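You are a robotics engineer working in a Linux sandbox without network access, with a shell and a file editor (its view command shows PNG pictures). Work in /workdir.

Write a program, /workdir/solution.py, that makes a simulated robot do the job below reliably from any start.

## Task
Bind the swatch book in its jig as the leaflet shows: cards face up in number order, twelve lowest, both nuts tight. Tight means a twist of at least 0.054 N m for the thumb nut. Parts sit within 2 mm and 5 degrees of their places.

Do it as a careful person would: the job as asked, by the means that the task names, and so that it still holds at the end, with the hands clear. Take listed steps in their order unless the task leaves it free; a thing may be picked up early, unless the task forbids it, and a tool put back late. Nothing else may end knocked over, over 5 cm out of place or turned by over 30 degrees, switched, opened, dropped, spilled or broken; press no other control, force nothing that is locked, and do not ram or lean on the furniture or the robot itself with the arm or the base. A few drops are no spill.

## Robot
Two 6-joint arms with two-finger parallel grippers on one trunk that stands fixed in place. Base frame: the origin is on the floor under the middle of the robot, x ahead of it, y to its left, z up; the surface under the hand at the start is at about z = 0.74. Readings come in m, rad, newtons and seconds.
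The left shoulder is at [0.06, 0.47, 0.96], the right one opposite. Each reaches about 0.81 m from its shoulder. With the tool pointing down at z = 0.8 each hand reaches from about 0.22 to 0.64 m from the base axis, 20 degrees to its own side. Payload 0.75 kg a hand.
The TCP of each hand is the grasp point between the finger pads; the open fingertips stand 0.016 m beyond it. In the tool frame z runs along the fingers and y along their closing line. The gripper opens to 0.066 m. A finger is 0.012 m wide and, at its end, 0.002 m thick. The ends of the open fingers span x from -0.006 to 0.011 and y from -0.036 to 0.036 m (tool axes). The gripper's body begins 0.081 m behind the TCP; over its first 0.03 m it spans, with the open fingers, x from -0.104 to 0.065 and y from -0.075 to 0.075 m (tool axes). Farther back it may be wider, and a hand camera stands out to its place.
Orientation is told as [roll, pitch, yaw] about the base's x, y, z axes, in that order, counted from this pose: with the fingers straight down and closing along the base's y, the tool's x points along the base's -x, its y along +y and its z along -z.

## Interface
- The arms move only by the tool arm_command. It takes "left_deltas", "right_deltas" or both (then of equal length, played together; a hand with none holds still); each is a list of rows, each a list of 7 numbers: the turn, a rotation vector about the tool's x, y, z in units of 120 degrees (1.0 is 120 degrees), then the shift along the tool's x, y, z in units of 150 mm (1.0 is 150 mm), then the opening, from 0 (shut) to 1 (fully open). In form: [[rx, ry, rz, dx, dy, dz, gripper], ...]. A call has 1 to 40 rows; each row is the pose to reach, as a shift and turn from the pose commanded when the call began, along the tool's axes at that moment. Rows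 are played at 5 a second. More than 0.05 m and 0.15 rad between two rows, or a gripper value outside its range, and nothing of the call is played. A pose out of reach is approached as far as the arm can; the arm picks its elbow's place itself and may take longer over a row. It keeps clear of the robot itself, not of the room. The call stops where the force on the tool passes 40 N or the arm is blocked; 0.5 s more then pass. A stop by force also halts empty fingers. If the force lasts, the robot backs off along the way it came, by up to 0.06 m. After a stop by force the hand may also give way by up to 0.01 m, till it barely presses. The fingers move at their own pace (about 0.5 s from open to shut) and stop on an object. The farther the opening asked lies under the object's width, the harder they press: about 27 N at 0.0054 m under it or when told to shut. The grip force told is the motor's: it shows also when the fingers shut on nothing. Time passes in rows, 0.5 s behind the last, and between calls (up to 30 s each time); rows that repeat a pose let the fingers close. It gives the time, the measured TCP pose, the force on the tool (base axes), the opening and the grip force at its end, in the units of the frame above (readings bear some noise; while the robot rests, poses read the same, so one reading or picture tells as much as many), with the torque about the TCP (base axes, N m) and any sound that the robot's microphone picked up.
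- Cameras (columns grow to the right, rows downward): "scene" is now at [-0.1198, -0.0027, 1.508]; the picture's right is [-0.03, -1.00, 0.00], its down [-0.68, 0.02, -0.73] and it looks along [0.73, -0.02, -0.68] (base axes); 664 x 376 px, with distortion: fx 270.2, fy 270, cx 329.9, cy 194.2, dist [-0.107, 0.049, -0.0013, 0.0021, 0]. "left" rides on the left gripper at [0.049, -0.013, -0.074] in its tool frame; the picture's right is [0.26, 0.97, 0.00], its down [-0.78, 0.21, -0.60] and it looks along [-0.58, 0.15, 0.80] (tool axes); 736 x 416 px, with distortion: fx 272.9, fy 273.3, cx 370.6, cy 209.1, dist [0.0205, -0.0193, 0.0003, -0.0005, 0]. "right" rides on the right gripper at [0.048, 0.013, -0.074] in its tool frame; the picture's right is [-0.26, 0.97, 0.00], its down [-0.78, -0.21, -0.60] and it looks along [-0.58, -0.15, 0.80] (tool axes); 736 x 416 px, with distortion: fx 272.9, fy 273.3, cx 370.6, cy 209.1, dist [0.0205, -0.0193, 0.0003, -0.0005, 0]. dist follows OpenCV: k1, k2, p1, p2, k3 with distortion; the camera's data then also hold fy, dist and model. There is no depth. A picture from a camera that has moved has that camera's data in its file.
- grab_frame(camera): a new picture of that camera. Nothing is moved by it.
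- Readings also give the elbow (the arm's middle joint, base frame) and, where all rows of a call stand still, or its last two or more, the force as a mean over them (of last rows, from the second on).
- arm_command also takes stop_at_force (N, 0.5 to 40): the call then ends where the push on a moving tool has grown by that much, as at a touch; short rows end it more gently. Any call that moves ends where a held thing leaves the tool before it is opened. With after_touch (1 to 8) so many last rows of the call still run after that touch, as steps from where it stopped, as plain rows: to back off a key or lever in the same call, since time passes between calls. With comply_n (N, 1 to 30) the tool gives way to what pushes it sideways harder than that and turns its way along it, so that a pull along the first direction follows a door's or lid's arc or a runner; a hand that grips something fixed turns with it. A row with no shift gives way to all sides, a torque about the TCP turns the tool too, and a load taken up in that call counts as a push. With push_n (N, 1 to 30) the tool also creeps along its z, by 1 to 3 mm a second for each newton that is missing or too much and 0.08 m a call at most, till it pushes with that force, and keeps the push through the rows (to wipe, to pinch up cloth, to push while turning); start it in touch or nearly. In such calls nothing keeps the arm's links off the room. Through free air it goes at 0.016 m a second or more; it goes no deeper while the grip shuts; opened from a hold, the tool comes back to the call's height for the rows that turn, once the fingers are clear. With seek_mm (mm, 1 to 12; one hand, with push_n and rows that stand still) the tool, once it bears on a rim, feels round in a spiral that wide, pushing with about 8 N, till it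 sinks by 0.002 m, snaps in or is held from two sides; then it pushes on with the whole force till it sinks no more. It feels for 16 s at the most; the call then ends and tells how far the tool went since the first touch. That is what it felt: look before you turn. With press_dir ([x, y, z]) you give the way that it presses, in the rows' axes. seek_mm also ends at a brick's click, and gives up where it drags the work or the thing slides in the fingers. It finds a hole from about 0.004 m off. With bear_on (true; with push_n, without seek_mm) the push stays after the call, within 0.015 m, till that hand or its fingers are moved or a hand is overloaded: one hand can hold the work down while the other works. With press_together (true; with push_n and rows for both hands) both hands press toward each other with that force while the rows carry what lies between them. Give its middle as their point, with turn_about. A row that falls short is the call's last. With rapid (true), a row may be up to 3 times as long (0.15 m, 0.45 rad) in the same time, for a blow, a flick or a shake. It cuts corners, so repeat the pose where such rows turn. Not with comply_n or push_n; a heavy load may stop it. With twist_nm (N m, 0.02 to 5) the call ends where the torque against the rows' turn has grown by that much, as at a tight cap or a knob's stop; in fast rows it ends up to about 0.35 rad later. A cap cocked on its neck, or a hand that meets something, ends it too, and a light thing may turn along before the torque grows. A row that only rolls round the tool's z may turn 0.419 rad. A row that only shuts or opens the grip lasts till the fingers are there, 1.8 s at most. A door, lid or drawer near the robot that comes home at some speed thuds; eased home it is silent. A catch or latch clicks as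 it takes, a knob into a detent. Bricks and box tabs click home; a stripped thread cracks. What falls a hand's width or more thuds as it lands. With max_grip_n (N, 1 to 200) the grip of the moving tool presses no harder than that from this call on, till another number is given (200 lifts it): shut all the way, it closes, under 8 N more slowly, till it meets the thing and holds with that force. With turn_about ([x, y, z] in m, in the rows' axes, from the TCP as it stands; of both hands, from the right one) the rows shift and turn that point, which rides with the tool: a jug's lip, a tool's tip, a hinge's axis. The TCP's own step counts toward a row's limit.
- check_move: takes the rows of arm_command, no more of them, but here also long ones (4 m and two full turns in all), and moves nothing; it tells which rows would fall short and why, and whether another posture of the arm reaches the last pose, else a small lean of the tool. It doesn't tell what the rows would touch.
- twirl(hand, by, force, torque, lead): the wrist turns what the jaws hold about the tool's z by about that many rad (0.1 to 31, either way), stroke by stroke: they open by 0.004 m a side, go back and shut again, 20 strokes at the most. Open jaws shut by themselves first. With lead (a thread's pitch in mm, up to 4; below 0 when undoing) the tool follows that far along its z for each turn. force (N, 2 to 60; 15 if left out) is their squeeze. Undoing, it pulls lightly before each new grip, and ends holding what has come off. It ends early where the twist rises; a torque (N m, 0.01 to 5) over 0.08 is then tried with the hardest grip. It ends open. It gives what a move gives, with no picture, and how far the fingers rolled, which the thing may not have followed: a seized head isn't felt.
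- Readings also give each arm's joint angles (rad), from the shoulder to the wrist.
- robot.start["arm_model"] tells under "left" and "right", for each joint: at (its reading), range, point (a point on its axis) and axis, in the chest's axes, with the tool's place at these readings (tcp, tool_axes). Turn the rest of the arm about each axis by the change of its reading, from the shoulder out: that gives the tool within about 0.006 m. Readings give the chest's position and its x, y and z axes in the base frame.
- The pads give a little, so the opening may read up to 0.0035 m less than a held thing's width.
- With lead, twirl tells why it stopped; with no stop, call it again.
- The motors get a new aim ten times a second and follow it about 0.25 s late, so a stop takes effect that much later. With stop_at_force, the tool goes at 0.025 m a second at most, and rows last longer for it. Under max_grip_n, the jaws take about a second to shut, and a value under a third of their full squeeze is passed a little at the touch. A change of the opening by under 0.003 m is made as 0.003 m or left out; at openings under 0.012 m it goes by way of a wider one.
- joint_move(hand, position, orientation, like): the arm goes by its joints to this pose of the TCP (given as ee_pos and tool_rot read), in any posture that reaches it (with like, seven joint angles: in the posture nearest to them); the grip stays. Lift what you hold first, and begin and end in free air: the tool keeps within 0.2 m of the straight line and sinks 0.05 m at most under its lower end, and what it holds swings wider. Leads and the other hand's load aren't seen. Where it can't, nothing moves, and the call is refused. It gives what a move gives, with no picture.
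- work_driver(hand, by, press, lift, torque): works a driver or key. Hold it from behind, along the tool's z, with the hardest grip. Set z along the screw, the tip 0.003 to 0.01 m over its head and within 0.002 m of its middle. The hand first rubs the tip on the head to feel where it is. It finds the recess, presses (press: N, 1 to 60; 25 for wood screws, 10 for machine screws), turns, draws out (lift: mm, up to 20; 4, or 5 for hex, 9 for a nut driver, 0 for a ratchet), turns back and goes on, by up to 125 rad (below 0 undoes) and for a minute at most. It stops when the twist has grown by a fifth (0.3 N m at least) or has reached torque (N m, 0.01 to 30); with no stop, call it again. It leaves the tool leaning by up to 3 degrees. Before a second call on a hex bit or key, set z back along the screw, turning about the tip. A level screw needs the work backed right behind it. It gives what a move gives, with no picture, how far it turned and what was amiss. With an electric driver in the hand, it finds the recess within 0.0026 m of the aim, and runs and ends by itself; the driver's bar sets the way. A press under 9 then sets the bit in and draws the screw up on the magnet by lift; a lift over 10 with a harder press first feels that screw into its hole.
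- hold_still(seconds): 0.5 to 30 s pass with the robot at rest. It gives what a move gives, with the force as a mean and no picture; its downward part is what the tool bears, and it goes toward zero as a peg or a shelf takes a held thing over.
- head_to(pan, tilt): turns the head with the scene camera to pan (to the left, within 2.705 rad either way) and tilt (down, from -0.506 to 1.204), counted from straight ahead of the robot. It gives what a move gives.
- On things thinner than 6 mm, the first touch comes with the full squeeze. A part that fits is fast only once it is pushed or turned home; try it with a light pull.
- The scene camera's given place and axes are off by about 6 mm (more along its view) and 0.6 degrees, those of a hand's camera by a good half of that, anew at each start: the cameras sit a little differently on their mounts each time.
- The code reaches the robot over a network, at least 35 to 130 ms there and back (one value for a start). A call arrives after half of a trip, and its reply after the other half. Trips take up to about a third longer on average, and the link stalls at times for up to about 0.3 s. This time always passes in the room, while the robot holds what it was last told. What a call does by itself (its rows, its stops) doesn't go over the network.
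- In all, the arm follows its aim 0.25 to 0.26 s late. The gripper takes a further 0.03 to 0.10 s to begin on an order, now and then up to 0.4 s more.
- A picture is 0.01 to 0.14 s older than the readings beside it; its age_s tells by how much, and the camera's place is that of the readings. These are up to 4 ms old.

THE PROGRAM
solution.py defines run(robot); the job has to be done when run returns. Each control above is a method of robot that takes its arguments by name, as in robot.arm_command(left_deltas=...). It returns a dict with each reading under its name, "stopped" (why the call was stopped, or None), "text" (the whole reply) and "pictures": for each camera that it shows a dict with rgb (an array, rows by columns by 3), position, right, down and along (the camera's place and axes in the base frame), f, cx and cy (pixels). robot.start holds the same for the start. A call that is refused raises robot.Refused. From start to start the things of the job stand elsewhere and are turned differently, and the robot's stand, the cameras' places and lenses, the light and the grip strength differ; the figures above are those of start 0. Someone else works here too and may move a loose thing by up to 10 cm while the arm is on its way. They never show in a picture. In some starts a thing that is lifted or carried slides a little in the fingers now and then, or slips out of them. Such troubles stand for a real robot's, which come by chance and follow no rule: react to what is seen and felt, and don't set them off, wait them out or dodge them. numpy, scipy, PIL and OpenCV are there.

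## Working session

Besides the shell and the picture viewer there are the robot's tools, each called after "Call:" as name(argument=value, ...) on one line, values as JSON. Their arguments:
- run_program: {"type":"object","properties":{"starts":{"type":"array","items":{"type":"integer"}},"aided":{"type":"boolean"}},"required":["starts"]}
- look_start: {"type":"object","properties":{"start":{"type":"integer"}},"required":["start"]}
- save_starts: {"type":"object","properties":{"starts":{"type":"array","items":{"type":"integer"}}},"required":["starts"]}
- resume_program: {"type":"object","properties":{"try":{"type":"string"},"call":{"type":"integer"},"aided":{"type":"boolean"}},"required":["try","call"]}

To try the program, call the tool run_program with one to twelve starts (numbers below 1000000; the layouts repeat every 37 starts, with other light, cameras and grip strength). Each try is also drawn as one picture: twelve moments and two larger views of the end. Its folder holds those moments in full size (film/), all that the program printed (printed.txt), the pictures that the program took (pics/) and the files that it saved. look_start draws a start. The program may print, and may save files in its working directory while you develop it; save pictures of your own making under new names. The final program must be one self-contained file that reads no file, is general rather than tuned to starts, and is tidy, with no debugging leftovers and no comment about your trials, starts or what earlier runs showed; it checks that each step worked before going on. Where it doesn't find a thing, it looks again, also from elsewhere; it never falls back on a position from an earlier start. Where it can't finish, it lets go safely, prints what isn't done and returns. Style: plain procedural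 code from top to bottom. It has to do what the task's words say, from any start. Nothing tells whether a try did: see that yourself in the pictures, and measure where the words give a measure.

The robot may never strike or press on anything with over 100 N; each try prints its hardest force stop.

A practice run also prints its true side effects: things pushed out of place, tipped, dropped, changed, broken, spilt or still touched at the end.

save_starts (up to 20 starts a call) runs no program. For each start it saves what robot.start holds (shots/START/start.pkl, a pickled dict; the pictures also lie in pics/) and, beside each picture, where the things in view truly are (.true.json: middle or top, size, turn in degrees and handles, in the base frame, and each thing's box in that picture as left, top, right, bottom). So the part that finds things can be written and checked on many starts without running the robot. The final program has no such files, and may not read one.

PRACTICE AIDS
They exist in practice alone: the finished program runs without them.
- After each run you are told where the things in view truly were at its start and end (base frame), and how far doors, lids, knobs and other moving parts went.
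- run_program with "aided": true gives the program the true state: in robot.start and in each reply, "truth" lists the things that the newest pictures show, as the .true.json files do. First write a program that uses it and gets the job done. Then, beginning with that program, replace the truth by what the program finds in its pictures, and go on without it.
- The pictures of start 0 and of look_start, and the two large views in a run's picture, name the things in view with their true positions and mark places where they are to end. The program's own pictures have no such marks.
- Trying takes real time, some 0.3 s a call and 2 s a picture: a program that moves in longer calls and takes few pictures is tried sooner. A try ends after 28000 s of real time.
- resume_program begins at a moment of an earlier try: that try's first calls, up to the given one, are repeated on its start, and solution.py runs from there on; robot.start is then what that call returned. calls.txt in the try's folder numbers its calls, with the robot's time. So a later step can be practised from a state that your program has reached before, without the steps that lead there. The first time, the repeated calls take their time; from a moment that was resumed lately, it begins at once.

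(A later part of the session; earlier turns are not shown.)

```bash
cd /workdir; cat src/i_book.py
```

```text
# ---------------------------------------------------------------- stacking the book

def stack_height(job):
    return sum(thing.shape.thick for thing in job.things if thing.placed and thing.shape in (CARD, FRONT, BAR))


def free_posts(job):
    return HOLES[sum(nut.placed for nut in job.nuts):]


def seats(job, part):
    """The poses in which a part has its place in the book; for a nut, on the tip of a free post."""
    if part is job.back:
        return [job.jig.T @ pose(UP * (JIG_BED + THICK))]
    if part in job.nuts:
        place = free_posts(job)[0] + UP * (POST_HEIGHT + NUT_HEIGHT)
    else:
        place = HOLES.mean(0) - part.shape.marks.mean(0) + UP * (stack_height(job) + part.shape.thick)
    return [job.back.T @ pose(place) @ turned for turned in part.shape.turns]


def is_seated(job, part, tolerance=2 * MM):
    corners = corners_of(part.shape)
    misses = [apply(part.T, corners) - apply(seat, corners) for seat in seats(job, part)]
    return any(np.abs(miss[:, 2]).max() < tolerance and np.abs(miss).max() < 9 * MM for miss in misses)


def is_entered(job, part):
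    """Has the part gone into the jig's pocket, or onto the posts?"""
    if part is job.back:
        return is_seated(job, part, 2.5 * MM) and tilt_of(part.T) < 1.2 * DEG
    if part.shape in (LYING_NUT, STANDING_BAR):
        return False
    holes = apply(inv(job.back.T) @ part.T, part.shape.marks - UP * part.shape.thick)
    return norm(holes[:, None, :2] - free_posts(job)[:, :2], axis=2).min(1).max() < 3.5 * MM \
        and holes[:, 2].max() < POST_HEIGHT + (3 if part.shape is NUT else -1.2) * MM


def play_in_hole(view, hole):
    """How far a post stands from the middle of its hole in the bar, going by the dark gap at its foot."""
    out = ring_edge(np.zeros(3), 1.0, 32)[:, :3]
    out = out[out @ unit((view.T[:3, 3] - hole) * (1, 1, 0)) > -0.2]
    offsets = footprint(Record(box=rectangle(0, 0, 1.6, 1.6)), 0.2 * MM)
    offsets = offsets[norm(offsets, axis=1) < 0.85 * MM]
    post, gap = (sample(channel(view, "dark"), project(view, hole + offsets[:, None] + out * (POST_RADIUS + step)))
                 for step in (-0.3 * MM, 0.3 * MM))
    return offsets[(gap - post).mean(1).argmax()]


def sight_posts(job, view):
    """Measure where the free posts stand, and tell if they are there."""
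    for nut in job.nuts:
        if nut.placed:
            mask_out(view, apply(nut.T, corners_of(NUT)), 3)
    posts, before = free_posts(job), job.back.T
    shape = (barred_posts_shape if job.bar.placed else posts_shape)(posts, stack_height(job))
    doubt = np.r_[[4 * MM] * 2, (0.1 if job.bar.placed else 1) * MM, [0.2 * DEG] * 2, 1.5 * DEG]
    fits = [fit_edges([view], shape, shifted(before, x * MM, y * MM), doubt, True)
            for x, y in ((0, 0), (4, 0), (-4, 0), (0, 4), (0, -4))]
    fit = max(fits, key=lambda fit: fit.support * min(1.0, fit.seen / 0.6) - off_by(fit.T, before, posts) / 0.1)
    if fit.support < 0.65 or fit.seen < 0.55:
        return False
    move_along(book_of(job), before, fit.T)
    job.back.T = level_pose(*fit.T[:3, 3], yaw_of(fit.T))
    if job.bar.placed:
        job.back.T[:3, 3] += play_in_hole(view, apply(fit.T, posts[0] + UP * stack_height(job)))
    return True


def aiming_poses(job, arm, hand):
    """Poses beside a hand's pose; first those in reach from which the fingers and their load leave the goal in sight."""
    is_back = arm.held is job.back
    if is_back:
        tops = apply(job.jig.T, [(JIG_STRIPE[0], 0, 0)])
        points = tops[None]
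    else:
        tops = apply(job.back.T, free_posts(job) + UP * POST_HEIGHT)
        depths = np.linspace(0, POST_HEIGHT - stack_height(job), 6)
        points = tops[:, None] + [(x * MM, y * MM, -depth) for x in (4, -4) for y in (4, -4) for depth in depths]
    x, y, _ = apply(inv(hand), tops.mean(0))
    aside = np.sign((arm.shoulder - tops.mean(0)) @ hand[:3, 1]) * (arm.grasp.width / 2 + (38 if is_back else 30) * MM)
    steps = [hand[:3, :2] @ (x - ahead * MM, y + side * wide * aside)
             for side in (1, -1) for ahead in (30, 18) for wide in (1, 1.3)]

    def drawbacks(T):
        in_sight = unhidden(arm.view, project(arm.view, apply(arm.view.tool @ inv(T), points)))
        return strain(arm, T, 0.0) == np.inf, -min(in_sight.mean(), 0.8)

    return sorted((shifted(hand, *step - hand[:3, 2] * step[2] / hand[2, 2]) for step in steps), key=drawbacks)


def take_aim(job, arm, hand):
    """Look at the held part and at what it goes into, from beside and above the hand's pose at the entry."""
    for place in aiming_poses(job, arm, shifted(hand, z=22 * MM))[:4]:
        travel(job, arm, place)
        view = fit_in_hand(job, arm)
        if sight(job, view, job.jig) if arm.held is job.back else sight_posts(job, view):
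            return
    raise Trouble("the jig is not where it was")


def line_up(arm, hand, points, tolerance):
    """Come down to just over a pose, with some points of the held part exactly over their places."""
    move(arm, shifted(hand, z=22 * MM), step=0.015)
    creep(arm, shifted(hand, z=13 * MM))
    creep(arm, shifted(hand, z=7 * MM))
    settle(arm, shifted(hand, z=3 * MM), tolerance, points, 10)


def insert(job, arm, which):
    """Lower the held part into the jig's pocket or onto the posts."""
    part = arm.held
    marks, entry = part.shape.marks, JIG_WALLS - JIG_BED if part is job.back else POST_HEIGHT - stack_height(job)
    for _ in range(4):
        take_aim(job, arm, shifted(seats(job, part)[which], z=entry) @ inv(arm.in_hand))
        seat = seats(job, part)[which]
        mouth = shifted(seat, z=entry)
        hand = within_reach(arm, mouth @ inv(arm.in_hand), apply(mouth, marks.mean(0) - UP * part.shape.thick))
        line_up(arm, hand, apply(arm.in_hand, marks), 1.2 * MM if part is job.back else 0.7 * MM)
        lower(arm, shifted(hand, z=-4.5 * MM), 1.2 * MM)
        fit_in_hand(job, arm)
        if apply(arm.T @ arm.in_hand, marks)[:, 2].max() < mouth[2, 3] - 2 * MM:
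            break
        creep(arm, shifted(hand, z=15 * MM), 5 * MM, free=False)
    else:
        raise Trouble(f"the {part.name} does not go into its place")
    room = apply(hand, finger_points(arm.opening))[:, 2].min() - (seat[2, 3] - part.shape.thick + 1 * MM)
    lower(arm, shifted(hand, z=-min(entry, room)), 4 * MM)
    let_go(arm, max(35 * MM, 10 * MM - arm.grasp.depth))
    part.T = seat
    if not sight(job, view_of(job, arm, part), part) or not is_entered(job, part):
        raise Trouble(f"the {part.name} does not lie in its place")


def press_home(job, part):
    """Press a part down with the shut fingers if it has stuck on the posts."""
    touches = [grip(0 if part is job.bar else 30, 0, yaw, 0, (-1,), room=0) for yaw in (0, 180, 90, 270)]
    for _ in range(2):
        touch = None if is_seated(job, part) else plan_grasp(job, part, grasps(job, part, grips=touches), [part.T])
        if touch:
            reach_for(job, part, touch)
            arm, seat = touch.arm, min(seats(job, part), key=lambda seat: off_by(seat, part.T, HOLES))
            lower(arm, shifted(arm.T, z=(seat @ touch.hand)[2, 3] - 2.5 * MM - arm.T[2, 3]))
            let_go(arm)
            part.T = seat
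            if not sight(job, view_of(job, arm, part), part):
                raise Trouble(f"the {part.name} does not lie in its place")
    if not is_seated(job, part, 4 * MM):
        raise Trouble(f"the {part.name} does not go down the posts")


# ---------------------------------------------------------------- the nuts

PITCH = 0.8 * MM
THREAD_RUN = 5 * MM                             # from where a nut takes on its post down to the bar
STROKE = 160 * DEG                              # of the wrist, to either side
NUT_OPENING = 2 * NUT_RADIUS + 12 * MM
TIGHT = 0.065                                   # N m beyond the wrist's own friction
BEARING = 7 * MM                                # of the aim under a turning hand, to keep the light book down in its pocket


def seated_height(job):
    return job.back.T[2, 3] + stack_height(job) + NUT_HEIGHT


def upright_hand(arm, point, rolled):
    """The hand pointing straight down and rolled so far, with its fingertips about a point of a nut's axis."""
    return hand_pose(point, facing_yaw(arm, point) - rolled) @ pose(TIP - NUT_AXIS)


def has_followed(job, before, after):
    """Has the front cover gone with the hand between two views?  It tips about its far end, so half the way counts."""
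    face = apply(job.front.T, footprint(Record(box=rectangle(35, 0, 64, 58)), 1 * MM)[None])
    way = apply(after.tool, NUT_AXIS) - apply(before.tool, NUT_AXIS)
    was, stayed, followed = project(before, face), project(after, face), project(after, face + way / 2)
    seen = unhidden(before, was) & unhidden(after, stayed) & unhidden(after, followed)
    old, new = (cv2.GaussianBlur(view.rgb, (0, 0), 1.5) for view in (before, after))
    misses = [np.abs(sample(new, pixels) - sample(old, was))[seen].sum() for pixels in (followed, stayed)]
    return misses[0] < misses[1]


def comes_along(job, arm):
    """Pull lightly on the held nut, twice, and tell if the book follows it or it is drawn down in the fingers."""
    before, in_hand = fit_in_hand(job, arm), arm.in_hand
    for _ in range(2):
        for _ in range(3):
            if arm.T[2, 3] < before.tool[2, 3] + 2.5 * MM:
                creep(arm, shifted(before.tool, z=3.5 * MM), 1.2 * MM, free=False)
        after = fit_in_hand(job, arm)
        if has_followed(job, before, after) or arm.in_hand[2, 3] > in_hand[2, 3] + 2 * MM:
            return True
        before = after
    return False


def start_nut(job, arm):
    """Press the held nut onto its post with a short turn.  Until it holds there, try again a little to the sides."""
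    nut = arm.held

    def on_tip(offset):
        middle = apply(seats(job, nut)[0], offset - UP * NUT_HEIGHT / 2)
        over_book = wrap(facing_yaw(arm, middle) - yaw_of(job.back.T) - np.pi)
        hand = upright_hand(arm, middle, np.clip(over_book - 0.4, -STROKE, STROKE - 0.8))
        held = apply(arm.in_hand, -UP * NUT_HEIGHT / 2)
        return shifted(hand, *middle - apply(hand, held)), held

    near, far = (ring_edge(np.zeros(3), radius * MM, count)[:, :3] for radius, count in ((1.2, 5), (2.2, 6)))
    for offset in [np.zeros(3), *near[::-1], *far]:
        take_aim(job, arm, on_tip(offset)[0])
        hand, held = on_tip(offset)
        if norm((held - NUT_AXIS)[:2]) > 4 * MM or tilt_of(arm.in_hand) > 6 * DEG:
            raise Trouble(f"the {nut.name} sits askew in the fingers")
        line_up(arm, hand, held, 0.5 * MM)
        creep(arm, shifted(hand, z=-4 * MM), 1.2 * MM, free=False)
        move(arm, shifted(arm.T, z=-2.5 * MM))
        roll(arm, 0.8, held)
        pressed = arm.T
        if comes_along(job, arm):
            creep(arm, shifted(pressed, z=-1 * MM), 1.2 * MM, free=False)
            let_go(arm, 22 * MM)
            nut.T[2, 3] = seated_height(job) + THREAD_RUN
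            return
        creep(arm, shifted(arm.T, z=7 * MM), 5 * MM, free=False)
    raise Trouble(f"the {nut.name} does not take on its post")


def sight_nut(job, arm, nut):
    """Measure a nut on its post from close above, starting from several guesses, as it hardly shows against the bar."""
    view, guesses = hand_view(arm), ring_edge(np.zeros(3), 4 * MM, 6)[:, :3]
    fits = [fit_thing(job, [view], nut, nut.T, LEVEL, True)]
    if fits[0].score < FOUND:
        fits = ranked(fits + [fit_thing(job, [view], nut, shifted(nut.T, *guess), LEVEL, True) for guess in guesses])
    if fits[0].score < 0.6 or norm(fits[0].T[:2, 3] - nut.T[:2, 3]) > 8 * MM:
        nut.placed = False
        raise Trouble(f"the {nut.name} is not on its post")
    accept(nut, fits[0])


def grip_nut(job, arm, nut, level):
    """Roll the open hand back about a nut on its post, and grip that with the fingertips at a level."""
    roll_to(arm, -STROKE, 0.7)
    sight_nut(job, arm, nut)
    hand = upright_hand(arm, np.r_[nut.T[:2, 3], level], -STROKE)
    if off_by(hand, arm.T, NUT_AXIS, (1, 1, 0.5)) > 0.8 * MM:
        settle(arm, hand, 0.7 * MM, NUT_AXIS, 8)
    set_grip(arm, 0)
    if not is_gripping(arm, 2 * NUT_RADIUS):
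        raise Trouble(f"the fingers have missed the {nut.name}")


def turn_nut(arm, nut, seated, twists, lead):
    """Turn a gripped nut by one stroke, in shorter steps as it nears its seat, and add the twists felt to the list.

    Tells if it has become tight.  The stroke also ends if the hand rises, as it then lifts the book.
    """
    first, to_go, level, is_tight = len(twists), (nut.T[2, 3] - seated) / PITCH * 2 * np.pi, arm.T[2, 3], False
    angle = np.clip(to_go + 6, 2.5, 2 * STROKE)
    relax(arm, lead)
    while angle > 0.05 and not is_tight and arm.T[2, 3] < level + 1.5 * MM:
        idle = np.median(twists[:max(first, len(twists) - 4)])
        step = min(angle, 0.2 if max(twists[-2:]) > idle + 0.05 else np.clip(to_go - 14, 0.8, 1.6))
        twists.append(roll(arm, step))
        angle, to_go, nut.T = angle - step, to_go - step, shifted(nut.T, z=-PITCH * step / (2 * np.pi))
        is_tight = len(twists) >= first + 4 and np.mean(twists[-4:]) > idle + TIGHT * (1.5 if to_go > 14 else 1)
    relax(arm)
    return is_tight


def tighten(job, nut):
    """Run a nut down its post, stroke by stroke, until two grips in a row have felt it tight.

    The hand's aim bears down, and leads against the way in which the strokes drag the jig.
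    """
    place, seated = nut.T[:3, 3].copy(), seated_height(job)
    arm = min(job.arms, key=lambda arm: stretch(arm, upright_hand(arm, place, 0)))
    nut.T, nut.placed = level_pose(*place, 0), True
    if norm(apply(arm.T, NUT_AXIS) - place) > 0.03:
        choose_opening(arm, NUT_OPENING)
    arm.grip = NUT_OPENING
    travel(job, arm, upright_hand(arm, place + UP * 20 * MM, -STROKE))
    twists, tight, lead = [roll(arm, 0.4) for _ in range(6)], 0, -UP * BEARING
    for angle in (-STROKE, STROKE):
        roll_to(arm, angle, 1.0)
    for _ in range(20):
        grip_nut(job, arm, nut, max(nut.T[2, 3] - 7.5 * MM, seated - 6 * MM))
        tight = (tight + 1) * turn_nut(arm, nut, seated, twists, lead)
        drift = (apply(arm.T, NUT_AXIS) - nut.T[:3, 3])[:2]
        nut.T, lead[:2] = shifted(nut.T, *drift), np.clip(lead[:2] - 0.4 * drift, -3 * MM, 3 * MM)
        set_grip(arm, NUT_OPENING)
        if tight == 2:
            break
    else:
        raise Trouble(f"the {nut.name} does not become tight")
    move_along([thing for thing in book_of(job) if thing is not nut], pose(place), pose(nut.T[:3, 3]))
    nut.T[2, 3] = seated
    let_go(arm)


# ---------------------------------------------------------------- squaring the book

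COVER_SEAT = TABLE + JIG_BASE + JIG_BED + 40.5 * MM     # the height of the front cover's face


def rides_up(cover):
    """Does the book rest on a wall of the jig's pocket, going by its front cover's pose?"""
    return apply(cover, corners_of(FRONT))[:, 2].max() > COVER_SEAT + 4 * MM


def step_to_seat(job):
    """Look at the book from two sides.  Gives the step that nudges it down into the middle of the jig's pocket."""
    cover, point, views, steps = job.front, job.front.T[:3, 3], [], []
    arm = nearer_arm(job, point)
    for swing in (-80 * DEG, 80 * DEG):
        travel(job, arm, view_pose(arm, point - UP * 0.03, facing_yaw(arm, point) + swing, 0.22))
        views.append(view_of(job, arm, cover))
    fit = fit_thing(job, views, cover, cover.T, LOOSE, True)
    if fit.score > FOUND:
        cover.T = fit.T if rides_up(fit.T) else level_pose(*fit.T[:2, 3], COVER_SEAT, yaw_of(fit.T))
    for view in views:
        if sight(job, view, cover) and sight(job, view, job.jig):
            steps.append(difference(level_pose(*job.jig.T[:2, 3], COVER_SEAT, yaw_of(job.jig.T)), cover.T))
    if not steps:
        raise Trouble("the book is not where it was")
    return np.mean(steps, 0)


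def is_out(job, step):
    """Is the book out of the jig's pocket, going by the step to its seat?"""
    return rides_up(job.front.T) or off_by(nudged(job.front.T, step), job.front.T, corners_of(FRONT)) > 12 * MM


def shift_book(job, step):
    """Squeeze the sheets flush and nudge the book by a step.  If it is out of the pocket, it is lifted over the walls."""
    cover, lifted = job.front, is_out(job, step)
    seat = nudged(cover.T, step)
    grasp = plan_grasp(job, cover, grasps(job, cover, grips=BOOK_GRIPS), [seat])
    if not grasp:
        raise Trouble("there is no way to take the book")
    take_hold(job, cover, grasp)
    arm, hand = grasp.arm, (seat if lifted else nudged(cover.T, step)) @ grasp.hand
    if lifted:
        rise = np.clip(off_by(hand, arm.T), 10 * MM, 40 * MM)
        move(arm, shifted(arm.T, z=rise), shifted(hand, z=rise), step=6 * MM)
    settle(arm, shifted(hand, z=8 * MM * lifted), 0.5 * MM, tries=5)
    if lifted:
        lower(arm, hand, 1.2 * MM)
    move_along(book_of(job)[1:], cover.T, hand @ inv(grasp.hand))
    cover.T = level_pose(*cover.T[:2, 3], COVER_SEAT, yaw_of(cover.T))
    let_go(arm, grasp.rise + 10 * MM)


def square_book(job, last=None):
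    """See that the book lies on the jig's bed.  After the bar it is squeezed flush; then and after both nuts, centred."""
    for count in range(6):
        step = step_to_seat(job)
        centred = off_by(nudged(job.front.T, step), job.front.T, [np.zeros(3), HOLES.mean(0)]) < 1.25 * MM
        may_rest = (count or last is not job.bar) and (centred or count > 2 or last not in (job.bar, job.nuts[1]))
        if may_rest and not is_out(job, step):
            return
        shift_book(job, step)
    raise Trouble("the book does not go down into the jig")
```

```bash
cd /workdir; cat src/h_hand.py src/g_plan.py
```

```text
# ---------------------------------------------------------------- handling

def nut_in_hand(arm, seen):
    """One picture hardly tells how far off a nut is: it has kept its height in the fingers or has slid straight down."""
    ray = seen[:3, 3] - arm.mount[:3, 3]
    level = shifted(seen, *ray * (arm.in_hand[2, 3] - seen[2, 3]) / ray[2])
    across = level[0, 3] - arm.in_hand[0, 3]
    return shifted(level, *-ray * across / ray[0]) if across > 1.3 * MM else level


def fit_in_hand(job, arm):
    """Measure how the hand holds its thing.  Gives the view, with the thing masked out."""
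    view, thing = hand_view(arm), arm.held
    doubt = np.r_[3 * MM, 0.4 * MM + 0.02 * abs(arm.in_hand[0, 3]), 1.5 * MM, 1.5 * DEG, 3 * DEG, 1.5 * DEG]
    fits = [fit_thing(job, [view], thing, arm.T @ arm.in_hand, doubt, True)]
    if fits[0].score < SURE:
        slips = [pose(np.array(shift) * MM) for shift in ((5, 0, 0), (-5, 0, 0), (0, 0, 5), (0, 0, -5))]
        if thing.shape is not NUT:
            slips += [pose(TIP, turn((0, angle * DEG, 0))) @ pose(-TIP) for angle in (-24, -12, 12, 24)]
        fits[0].score += 0.06
        fits = ranked(fits + [fit_thing(job, [view], thing, arm.T @ slip @ arm.in_hand, doubt, True) for slip in slips])
    if fits[0].score < 0.62:
        raise Trouble(f"the hand does not show the {thing.name} as it should")
    seen = inv(arm.T) @ fits[0].T
    arm.in_hand = nut_in_hand(arm, seen) if thing.shape is NUT else seen
    mask_out(view, apply(fits[0].T, corners_of(thing.shape)), 3)
    arm.view = view
    return view


def way_out(job, arm, thing):
    """The shortest slide within the arm's reach that brings a gripped thing out from under others."""
    face = apply(thing.T, footprint(thing.shape))
    below = [other for other in job.things if other.shape not in (CARD, FRONT) or other.placed or other is thing]
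    for length, angle in itertools.product(np.arange(0, 60, 5) * MM, ALL_ROUND):
        slide = length * np.array([np.cos(angle), np.sin(angle), 0])
        if np.all(ground(job, face + slide, 1 * MM + 2 * MM * (length > 0), below) < face[:, 2] + 3 * MM) \
                and strain(arm, shifted(arm.T, *slide), 0.0) < np.inf:
            return slide
    return np.zeros(3)


def reach_for(job, thing, grasp):
    """Look at a thing from above its grasp, and bring the fingers down to that."""
    arm, planned, shape = grasp.arm, thing.T, thing.shape
    choose_opening(arm, grasp.opening)
    travel(job, arm, shifted(planned @ grasp.hand, z=grasp.rise + HOVER))
    if thing in job.parts:
        if not sight(job, view_of(job, arm, thing), thing):
            raise Trouble(f"the {thing.name} is not where it was")
        tips = apply(grasp.hand, finger_points(grasp.opening)[:9])
        if thing.shape is not shape or off_by(planned, thing.T, tips) > 6 * MM:
            raise Moved(f"the {thing.name} lies a little differently")
    hand = thing.T @ grasp.hand
    creep(arm, over(hand, grasp.rise + 17 * MM), 5 * MM)
    settle(arm, over(hand, grasp.rise + 5 * MM), (1.0 if thing in job.nuts or thing.placed else 1.5) * MM)
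    lower(arm, hand)


def is_gripping(arm, width):
    return -4.5 * MM < arm.opening - width < 2.5 * MM


def take_hold(job, thing, grasp):
    reach_for(job, thing, grasp)
    set_grip(grasp.arm, 0, thing.shape.force)
    if not is_gripping(grasp.arm, grasp.width):
        job.misses.append(finger_tips(thing.T @ grasp.hand, grasp.opening))
        raise Trouble(f"the fingers have missed the {thing.name}")


def lift(job, arm):
    """Raise the held thing straight up until it is clear of what is beside it."""
    creep(arm, shifted(arm.T, z=max(15 * MM, headroom(job, arm, arm.T, 3 * MM) + 6 * MM)), 5 * MM, free=False)


def pick(job, thing, grasp):
    arm = grasp.arm
    take_hold(job, thing, grasp)
    slide = way_out(job, arm, thing)
    arm.held, arm.in_hand, arm.grasp = thing, inv(grasp.hand), grasp
    arm.in_hand[[0, 2], 3] = (inv(arm.T) @ thing.T)[[0, 2], 3]
    arm.origin, thing.T = shifted(thing.T, *slide), None
    if slide.any():
        creep(arm, shifted(arm.T, *slide[:2], 1 * MM), free=False)
    lift(job, arm)
    fit_in_hand(job, arm)


def let_go(arm, rise=35 * MM):
    """Open the fingers and draw them straight up."""
    if arm.held:
        arm.held.T, arm.held = arm.T @ arm.in_hand, None
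    set_grip(arm, max(arm.grip, arm.opening + 10 * MM))
    move(arm, shifted(arm.T, z=rise), step=8 * MM)


def set_down(job, arm, spot):
    thing = arm.held
    travel(job, arm, shifted(spot @ inv(arm.in_hand), z=25 * MM))
    fit_in_hand(job, arm)
    hand = within_reach(arm, spot @ inv(arm.in_hand), spot[:3, 3])
    creep(arm, shifted(hand, z=16 * MM), 5 * MM)
    settle(arm, shifted(hand, z=8 * MM), 2 * MM)
    lower(arm, hand)
    let_go(arm)
    thing.T = level_pose(*thing.T[:2, 3], spot[2, 3], yaw_of(thing.T))
    if not sight(job, view_of(job, arm, thing), thing):
        raise Trouble(f"the {thing.name} does not lie where it was put")


def rake(job, thing):
    """Press the shut fingertips on a small part that lies too far off to be gripped, and draw it toward the robot."""
    point, face = thing.T[:3, 3], apply(thing.T, footprint(thing.shape))
    arm = nearer_arm(job, point)
    hand = leant_into_reach(arm, hand_pose(point + UP * 2 * MM, facing_yaw(arm, point)), point)
    reach_for(job, thing, Record(arm=arm, hand=inv(thing.T) @ hand, opening=0.0, rise=6 * MM))
    way = min(([-0.08, y, 0] for y in (0, 0.035, -0.035)), key=lambda way: ground(job, face + way, 5 * MM, [thing]).max())
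    pressing = shifted(arm.T, z=-9 * MM)
    move(arm, pressing, shifted(pressing, *way), step=4 * MM)
    let_go(arm)
    thing.T = shifted(thing.T, *0.8 * np.array(way))
    locate(job, thing)


def topple(job, bar):
    """Push the bar over, where it has come to stand on its edge."""
    push = plan_grasp(job, bar, grasps(job, bar), [bar.T])
    if not push:
        raise Trouble("there is no way to push the spine bar over")
    reach_for(job, bar, push)
    move(push.arm, shifted(push.arm.T, *1.8 * (bar.T[:3, 3] - apply(push.arm.T, TIP))[:2]), step=4 * MM)
    let_go(push.arm)
    locate(job, bar)


def put_aside(job, thing, goals=None, leans=LEANS):
    """Move a part to a free spot; with goals, to one from which a new grasp takes it there."""
    if thing.shape is STANDING_BAR:
        topple(job, thing)
        raise Moved(f"the {thing.name} has been pushed over")
    yaws = [yaw_of(thing.T)] if thing in job.nuts else [yaw_of(job.jig.T), yaw_of(thing.T)]
    handy = job.jig.T[:3, 3] if job.front.placed else nearer_arm(job, thing.T[:3, 3]).shoulder * (1, 0.6, 1) + (0.28, 0, 0)
    spots = [(cost + norm(spot[:2, 3] - handy[:2]) + 0.2 * k, spot) for k, yaw in enumerate(yaws)
             for cost, spot in free_spots(job, thing, yaw)]
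    tried, choice, here, options = [], None, thing.T, grasps(job, thing)
    for _, spot in sorted(spots, key=lambda spot: spot[0]):
        if any(off_by(spot, other, HOLES) < 0.035 for other in tried + [here]) or len(tried) > 15:
            continue
        tried.append(spot)
        ends = [spot @ turned for turned in thing.shape.turns]
        grasp = plan_grasp(job, thing, options, ends, landing=True)
        if not grasp and not choice and thing.shape is LYING_NUT:
            as_it_lies = plan_grasp(job, thing, options, [spot], landing=True)
            choice = as_it_lies and (as_it_lies, spot)
        if grasp:
            thing.T = spot
            onward = goals is None or plan_grasp(job, thing, grasps(job, thing, leans), goals)
            thing.T = here
            if onward or not choice:
                choice = grasp, ends[grasp.goal]
            if onward:
                break
    if not choice and thing.shape in (BAR, NUT) and here[0, 3] > 0.5:
        rake(job, thing)
        raise Moved(f"the {thing.name} has been drawn nearer")
    if not choice:
        raise Trouble(f"there is no way to take the {thing.name}")
    pick(job, thing, choice[0])
    set_down(job, choice[0].arm, choice[1])


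def put_back(job, arm):
    """Lay the held thing where it came from or, if it lay badly there, on a free spot near by."""
    spot, grasp, arm.origin = arm.origin, arm.grasp, None
    if tilt_of(spot) > 4 * DEG or spot[2, 3] > ON_RAILS + 15 * MM or arm.held.shape is NUT:
        spots = sorted((free for _, free in free_spots(job, arm.held, yaw_of(spot))), key=lambda free: off_by(free, spot))
        spot = next((free for free in spots if strain(arm, free @ grasp.hand, HOVER) < np.inf), spot)
    lift(job, arm)
    travel(job, arm, shifted(spot @ grasp.hand, z=25 * MM))
    lower(arm, shifted(spot @ grasp.hand, z=1 * MM))


def free_hands(job):
    """Try once to put back what a hand still holds, and draw the open hands up."""
    for arm in job.arms:
        if arm.held and arm.origin is not None:
            set_grip(arm, 0, arm.held.shape.force)
            if is_gripping(arm, arm.grasp.width):
                put_back(job, arm)
        if arm.grip == 0 or apply(arm.T, TIP)[2] < FREE_AIR - 10 * MM:
            let_go(arm)


def persist(job, thing, step, *arguments, attempts=10):
    """Try a step with a thing until it works.  After a mishap the hands are freed and the thing is looked for."""
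    upset, losses = False, 0
    for attempts_left in reversed(range(attempts)):
        try:
            if upset:
                recover(job, thing)
            return step(job, *arguments)
        except MISHAPS as trouble:
            losses += isinstance(trouble, Lost)
            if not attempts_left or losses == 2:
                raise
            upset = not isinstance(trouble, Moved)
            if upset:
                print(f"{trouble}; trying again")


def recover(job, thing):
    free_hands(job)
    if thing is job.jig or thing in job.parts:
        locate_book(job)
    if job.bar.placed and thing in job.nuts:
        square_book(job)
    if thing in job.parts and not thing.placed:
        locate_board(job, min(job.boards, key=lambda board: off_by(board.T, thing.T)))
        locate(job, thing)


# ---------------------------------------------------------------- planning grasps

# Points on one finger (y from its inner face) and on the gripper's body, in the tool frame.
FINGER_SECTIONS = ((15.5, (-1, 3.5, 8.3), 2.3), (10, (-3, 3.5, 9.5), 4.8), (2, (-6, 2, 11), 8), (-8, (-9.5, 2, 13), 12),
                   (-20, (-14, -4, 6, 16), 17), (-35, (-19, -7, 6, 19), 24), (-50, (-24, -8, 10, 30), 30))
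FINGER_POINTS = np.array([(x, y, z) for z, xs, out in FINGER_SECTIONS for x in xs for y in (0, out / 2, out)]) * MM
BODY_POINTS = np.array([(x, y, z) for x in (-104, -70, -35, 0, 35, 65) for y in range(-75, 76, 25) for z in (-81, -111)]
                       + [(x, y, -68) for x in (35, 50, 65) for y in (-30, 0, 30)]) * MM
HOVER = 30 * MM                                 # of the fingertips over a thing, for a last look
LEANS = np.arange(-50, 51, 5) * DEG


def ground(job, points, margin=0.0, without=()):
    """The height of whatever stands on the table at or within a margin of the points."""
    heights, flat = np.full(points.shape[:-1], TABLE), points[..., :2].reshape(-1, 2)
    for thing in job.things:
        if thing.T is None or thing in without \
                or norm(np.clip(thing.T[:2, 3], flat.min(0), flat.max(0)) - thing.T[:2, 3]) > thing.shape.radius + margin:
            continue
        into = inv(thing.T[:2, :2]).T
        for z, box in thing.shape.tops:
            origin = apply(thing.T, UP * z)
            local = (points[..., :2] - origin[:2]) @ into
            top = origin[2] + local @ thing.T[2, :2]
            heights = np.where(inside(local[..., 0], local[..., 1], box, margin), np.maximum(heights, top), heights)
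    return heights


def footprint(shape, spacing=4 * MM):
    """Points all over a part's face."""
    xs, ys = (np.linspace(*ends, int(np.ptp(ends) / spacing) + 1) for ends in shape.box.reshape(2, 2))
    return np.array([(x, y, 0.0) for x in xs for y in ys])


def finger_points(opening):
    return np.vstack([(FINGER_POINTS + (0, opening / 2, 0)) * (1, side, 1) for side in (1, -1)])


def finger_tips(hand, opening):
    return apply(hand, TIP + np.outer((0.5, -0.5), (0, opening, 0)))


def is_clear(job, points, margin, without=()):
    return np.all(points[:, 2] > ground(job, points, margin, without) - 0.6 * MM)


def headroom(job, arm, T, margin):
    """How far a hand at T would have to rise for itself and its load to clear what stands within a margin."""
    load = apply(arm.in_hand, footprint(arm.held.shape, 10 * MM) - UP * arm.held.shape.thick)
    points = apply(T, np.vstack([load, finger_points(arm.opening), BODY_POINTS]))
    return (ground(job, points, margin, [job.leaflet]) - points[:, 2]).max()


def crowding(job, thing, hand, width, opening):
    """A cost that grows as the fingers near other things or places where they missed; endless if the hand would hit."""
    stack, tips = book_of(job)[1:] * thing.placed, finger_tips(hand, opening)
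    spread, shut = (apply(hand, finger_points(gap)) for gap in (opening, width))
    if is_clear(job, apply(hand, BODY_POINTS) - UP * 8 * MM, 12 * MM):
        for cost, margin in ((0.0, 5 * MM), (1.0, 3.2 * MM), (2.5, 1.9 * MM), (4.0, 0.9 * MM)):
            if is_clear(job, np.vstack([spread, shut]), margin, stack + [thing]) \
                    and is_clear(job, spread, min(margin, 2.9 * MM), stack):
                return cost + 2.0 * sum(norm(tips[:, None] - missed, axis=2).min() < 7 * MM for missed in job.misses)
    return np.inf


def strain(arm, hand, rise):
    """A cost that grows as the arm nears its limits at a pose and up to a rise above it; endless beyond them."""
    farthest = max(stretch(arm, hand), stretch(arm, shifted(hand, z=rise)))
    failures = sum(norm(wrist_centre(hand) - place) < 0.025 for place in arm.shortfalls)
    if farthest > REACH or too_near(hand) or failures > 1 or abs(rolled := roll_and_lean(arm, hand)[0]) > 165 * DEG:
        return np.inf
    away, sense = wrist_centre(hand) - arm.shoulder, np.sign(arm.axes[0, 2])
    q = joints_for(arm, hand, np.r_[sense * np.arctan2(away[1], away[0]), arm.home[1:3], 0, arm.home[4], -sense * rolled])
    if off_by(hand, true_pose(arm, q)) > 0.5 * MM or q[1] > arm.limits[1, 1] - 1.5 * DEG or q[4] < 12 * DEG \
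            or abs(q[5]) > 168 * DEG:
        return np.inf
    return max(0.0, farthest - REACH + 0.025) / 0.012 + max(0.0, 30 * DEG - q[4]) / (10 * DEG) + (rolled / np.pi) ** 2 \
        + 5.0 * failures


def within_reach(arm, hand, pivot):
    """A hand pose, pitched a little about its closing line through a pivot if the arm is too short for it."""
    for angle in np.array([0, 3, -3, 6, -6, 9, -9]) * DEG:
        pitched = pose(pivot, turn(hand[:3, 1] * angle)) @ pose(-pivot) @ hand
        if strain(arm, pitched, 15 * MM) < np.inf:
            return pitched
    raise Trouble(f"the {arm.held.name} has shifted too far in the fingers")


def grasps(job, thing, leans=LEANS, grips=None):
    """All ways to take a thing that the arms are long enough for, in its own frame, the best first."""
    options = []
    for hold, lean in itertools.product(grips or thing.shape.grips, leans):
        across = turn(UP * hold.yaw)[:, 1]
        for rank, depth in enumerate(hold.depths):
            tips = pose(hold.at + UP * (4.7 * MM * abs(np.sin(lean)) - depth), hold.slant)
            hand = tips @ hand_pose(np.zeros(3), hold.yaw, across * lean) @ pose(UP * hold.inset)
            if thing.shape is NUT:
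                hand = hand @ pose(TIP - NUT_AXIS)
            cost = hold.cost + 0.7 * rank + (lean / (22 * DEG)) ** 2
            options += [Record(arm=arm, hand=hand, width=hold.width, opening=hold.opening, firm=hold.firm,
                               depth=depth, rise=max(depth, 6 * MM), cost=cost, effort=None)
                        for arm in job.arms if stretch(arm, thing.T @ hand) < REACH]
    return sorted(options, key=lambda option: option.cost)


def weigh_pickup(job, thing, option):
    """Work out, once, what it costs to get the fingers to a grasp and how far they open for it."""
    if option.effort is None:
        hand, option.effort = thing.T @ option.hand, np.inf
        start = strain(option.arm, hand, option.rise + HOVER)
        for extra, opening in ((0.0, option.opening), (1.3, option.width + 6 * MM)):
            if start + extra < option.effort:
                effort = start + extra + crowding(job, thing, hand, option.width, opening)
                if effort < option.effort:
                    option.effort, option.opening = effort, opening
    return option.effort


def plan_grasp(job, thing, options, goals, landing=False):
    """The best of the grasps with which the hand also gets to one of the goals; or None.

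    With landing, the thing is only set down at the goal, where the fingers need room too.
    """
    best, least, patience = None, np.inf, 40
    for option in options:
        if option.cost >= least or not patience:
            break
        arm = option.arm
        ends = [k for k, goal in enumerate(goals) if stretch(arm, goal @ option.hand) < REACH and (landing or option.firm)]
        if not ends or option.cost + weigh_pickup(job, thing, option) >= least:
            continue
        patience -= landing
        for k in ends:
            hand = goals[k] @ option.hand
            cost = option.cost + option.effort + strain(arm, hand, 0.06)
            if cost < least and not (landing and crowding(job, thing, hand, option.width, option.opening) > 1):
                best, least = Record(**vars(option), goal=k, total=cost), cost
    return best


def free_spots(job, thing, yaw):
    """Poses at which a part would lie flat and free on the boards, on the cards or on the book's front cover."""
    shape, spots = thing.shape, []
    loose = [other for other in job.parts if not other.placed and other is not thing]
    sheets, small = ([other for other in loose if (other.shape in (CARD, FRONT)) == flat] for flat in (True, False))
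    areas = [(board.T, board.shape.box - np.sign(board.shape.box) * 19 * MM) for board in job.boards]
    areas += [(job.front.T, rectangle(22, 0, 15, 0))] * job.front.placed
    centres = np.vstack([apply(T, footprint(Record(box=box), 14 * MM)) for T, box in areas])
    face = footprint(shape, 5 * MM if shape.box is PLATE else 3 * MM)
    points = centres[:, None] + apply(level_pose(0, 0, 0, yaw), face)
    levels = ground(job, points, 7 * MM, [thing]).max(1)
    borne = ground(job, points, -1.5 * MM, [thing]) > levels[:, None] - 1 * MM
    on_cards, crowded = ((ground(job, points, margin, set(job.things) - set(others)) > TABLE).any(1)
                         for margin, others in ((12 * MM, sheets), (16 * MM, small)))
    spread = 0.4 * shape.box[1::2] + (8 * MM * (shape is BACK), 0)
    quarters = [np.all(face[:, :2] * signs > spread, axis=1) for signs in itertools.product((1, -1), repeat=2)]
    free = (levels > TABLE + 3 * MM) & ~crowded & (~on_cards | (shape is BACK))
    for centre, level, touching, covering in zip(centres[free], levels[free], borne[free], on_cards[free]):
        if all(touching[quarter].any() for quarter in quarters):
            spots.append((0.2 * covering - 0.1 * touching.mean(), level_pose(*centre[:2], level + shape.thick, yaw)))
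    return spots
```

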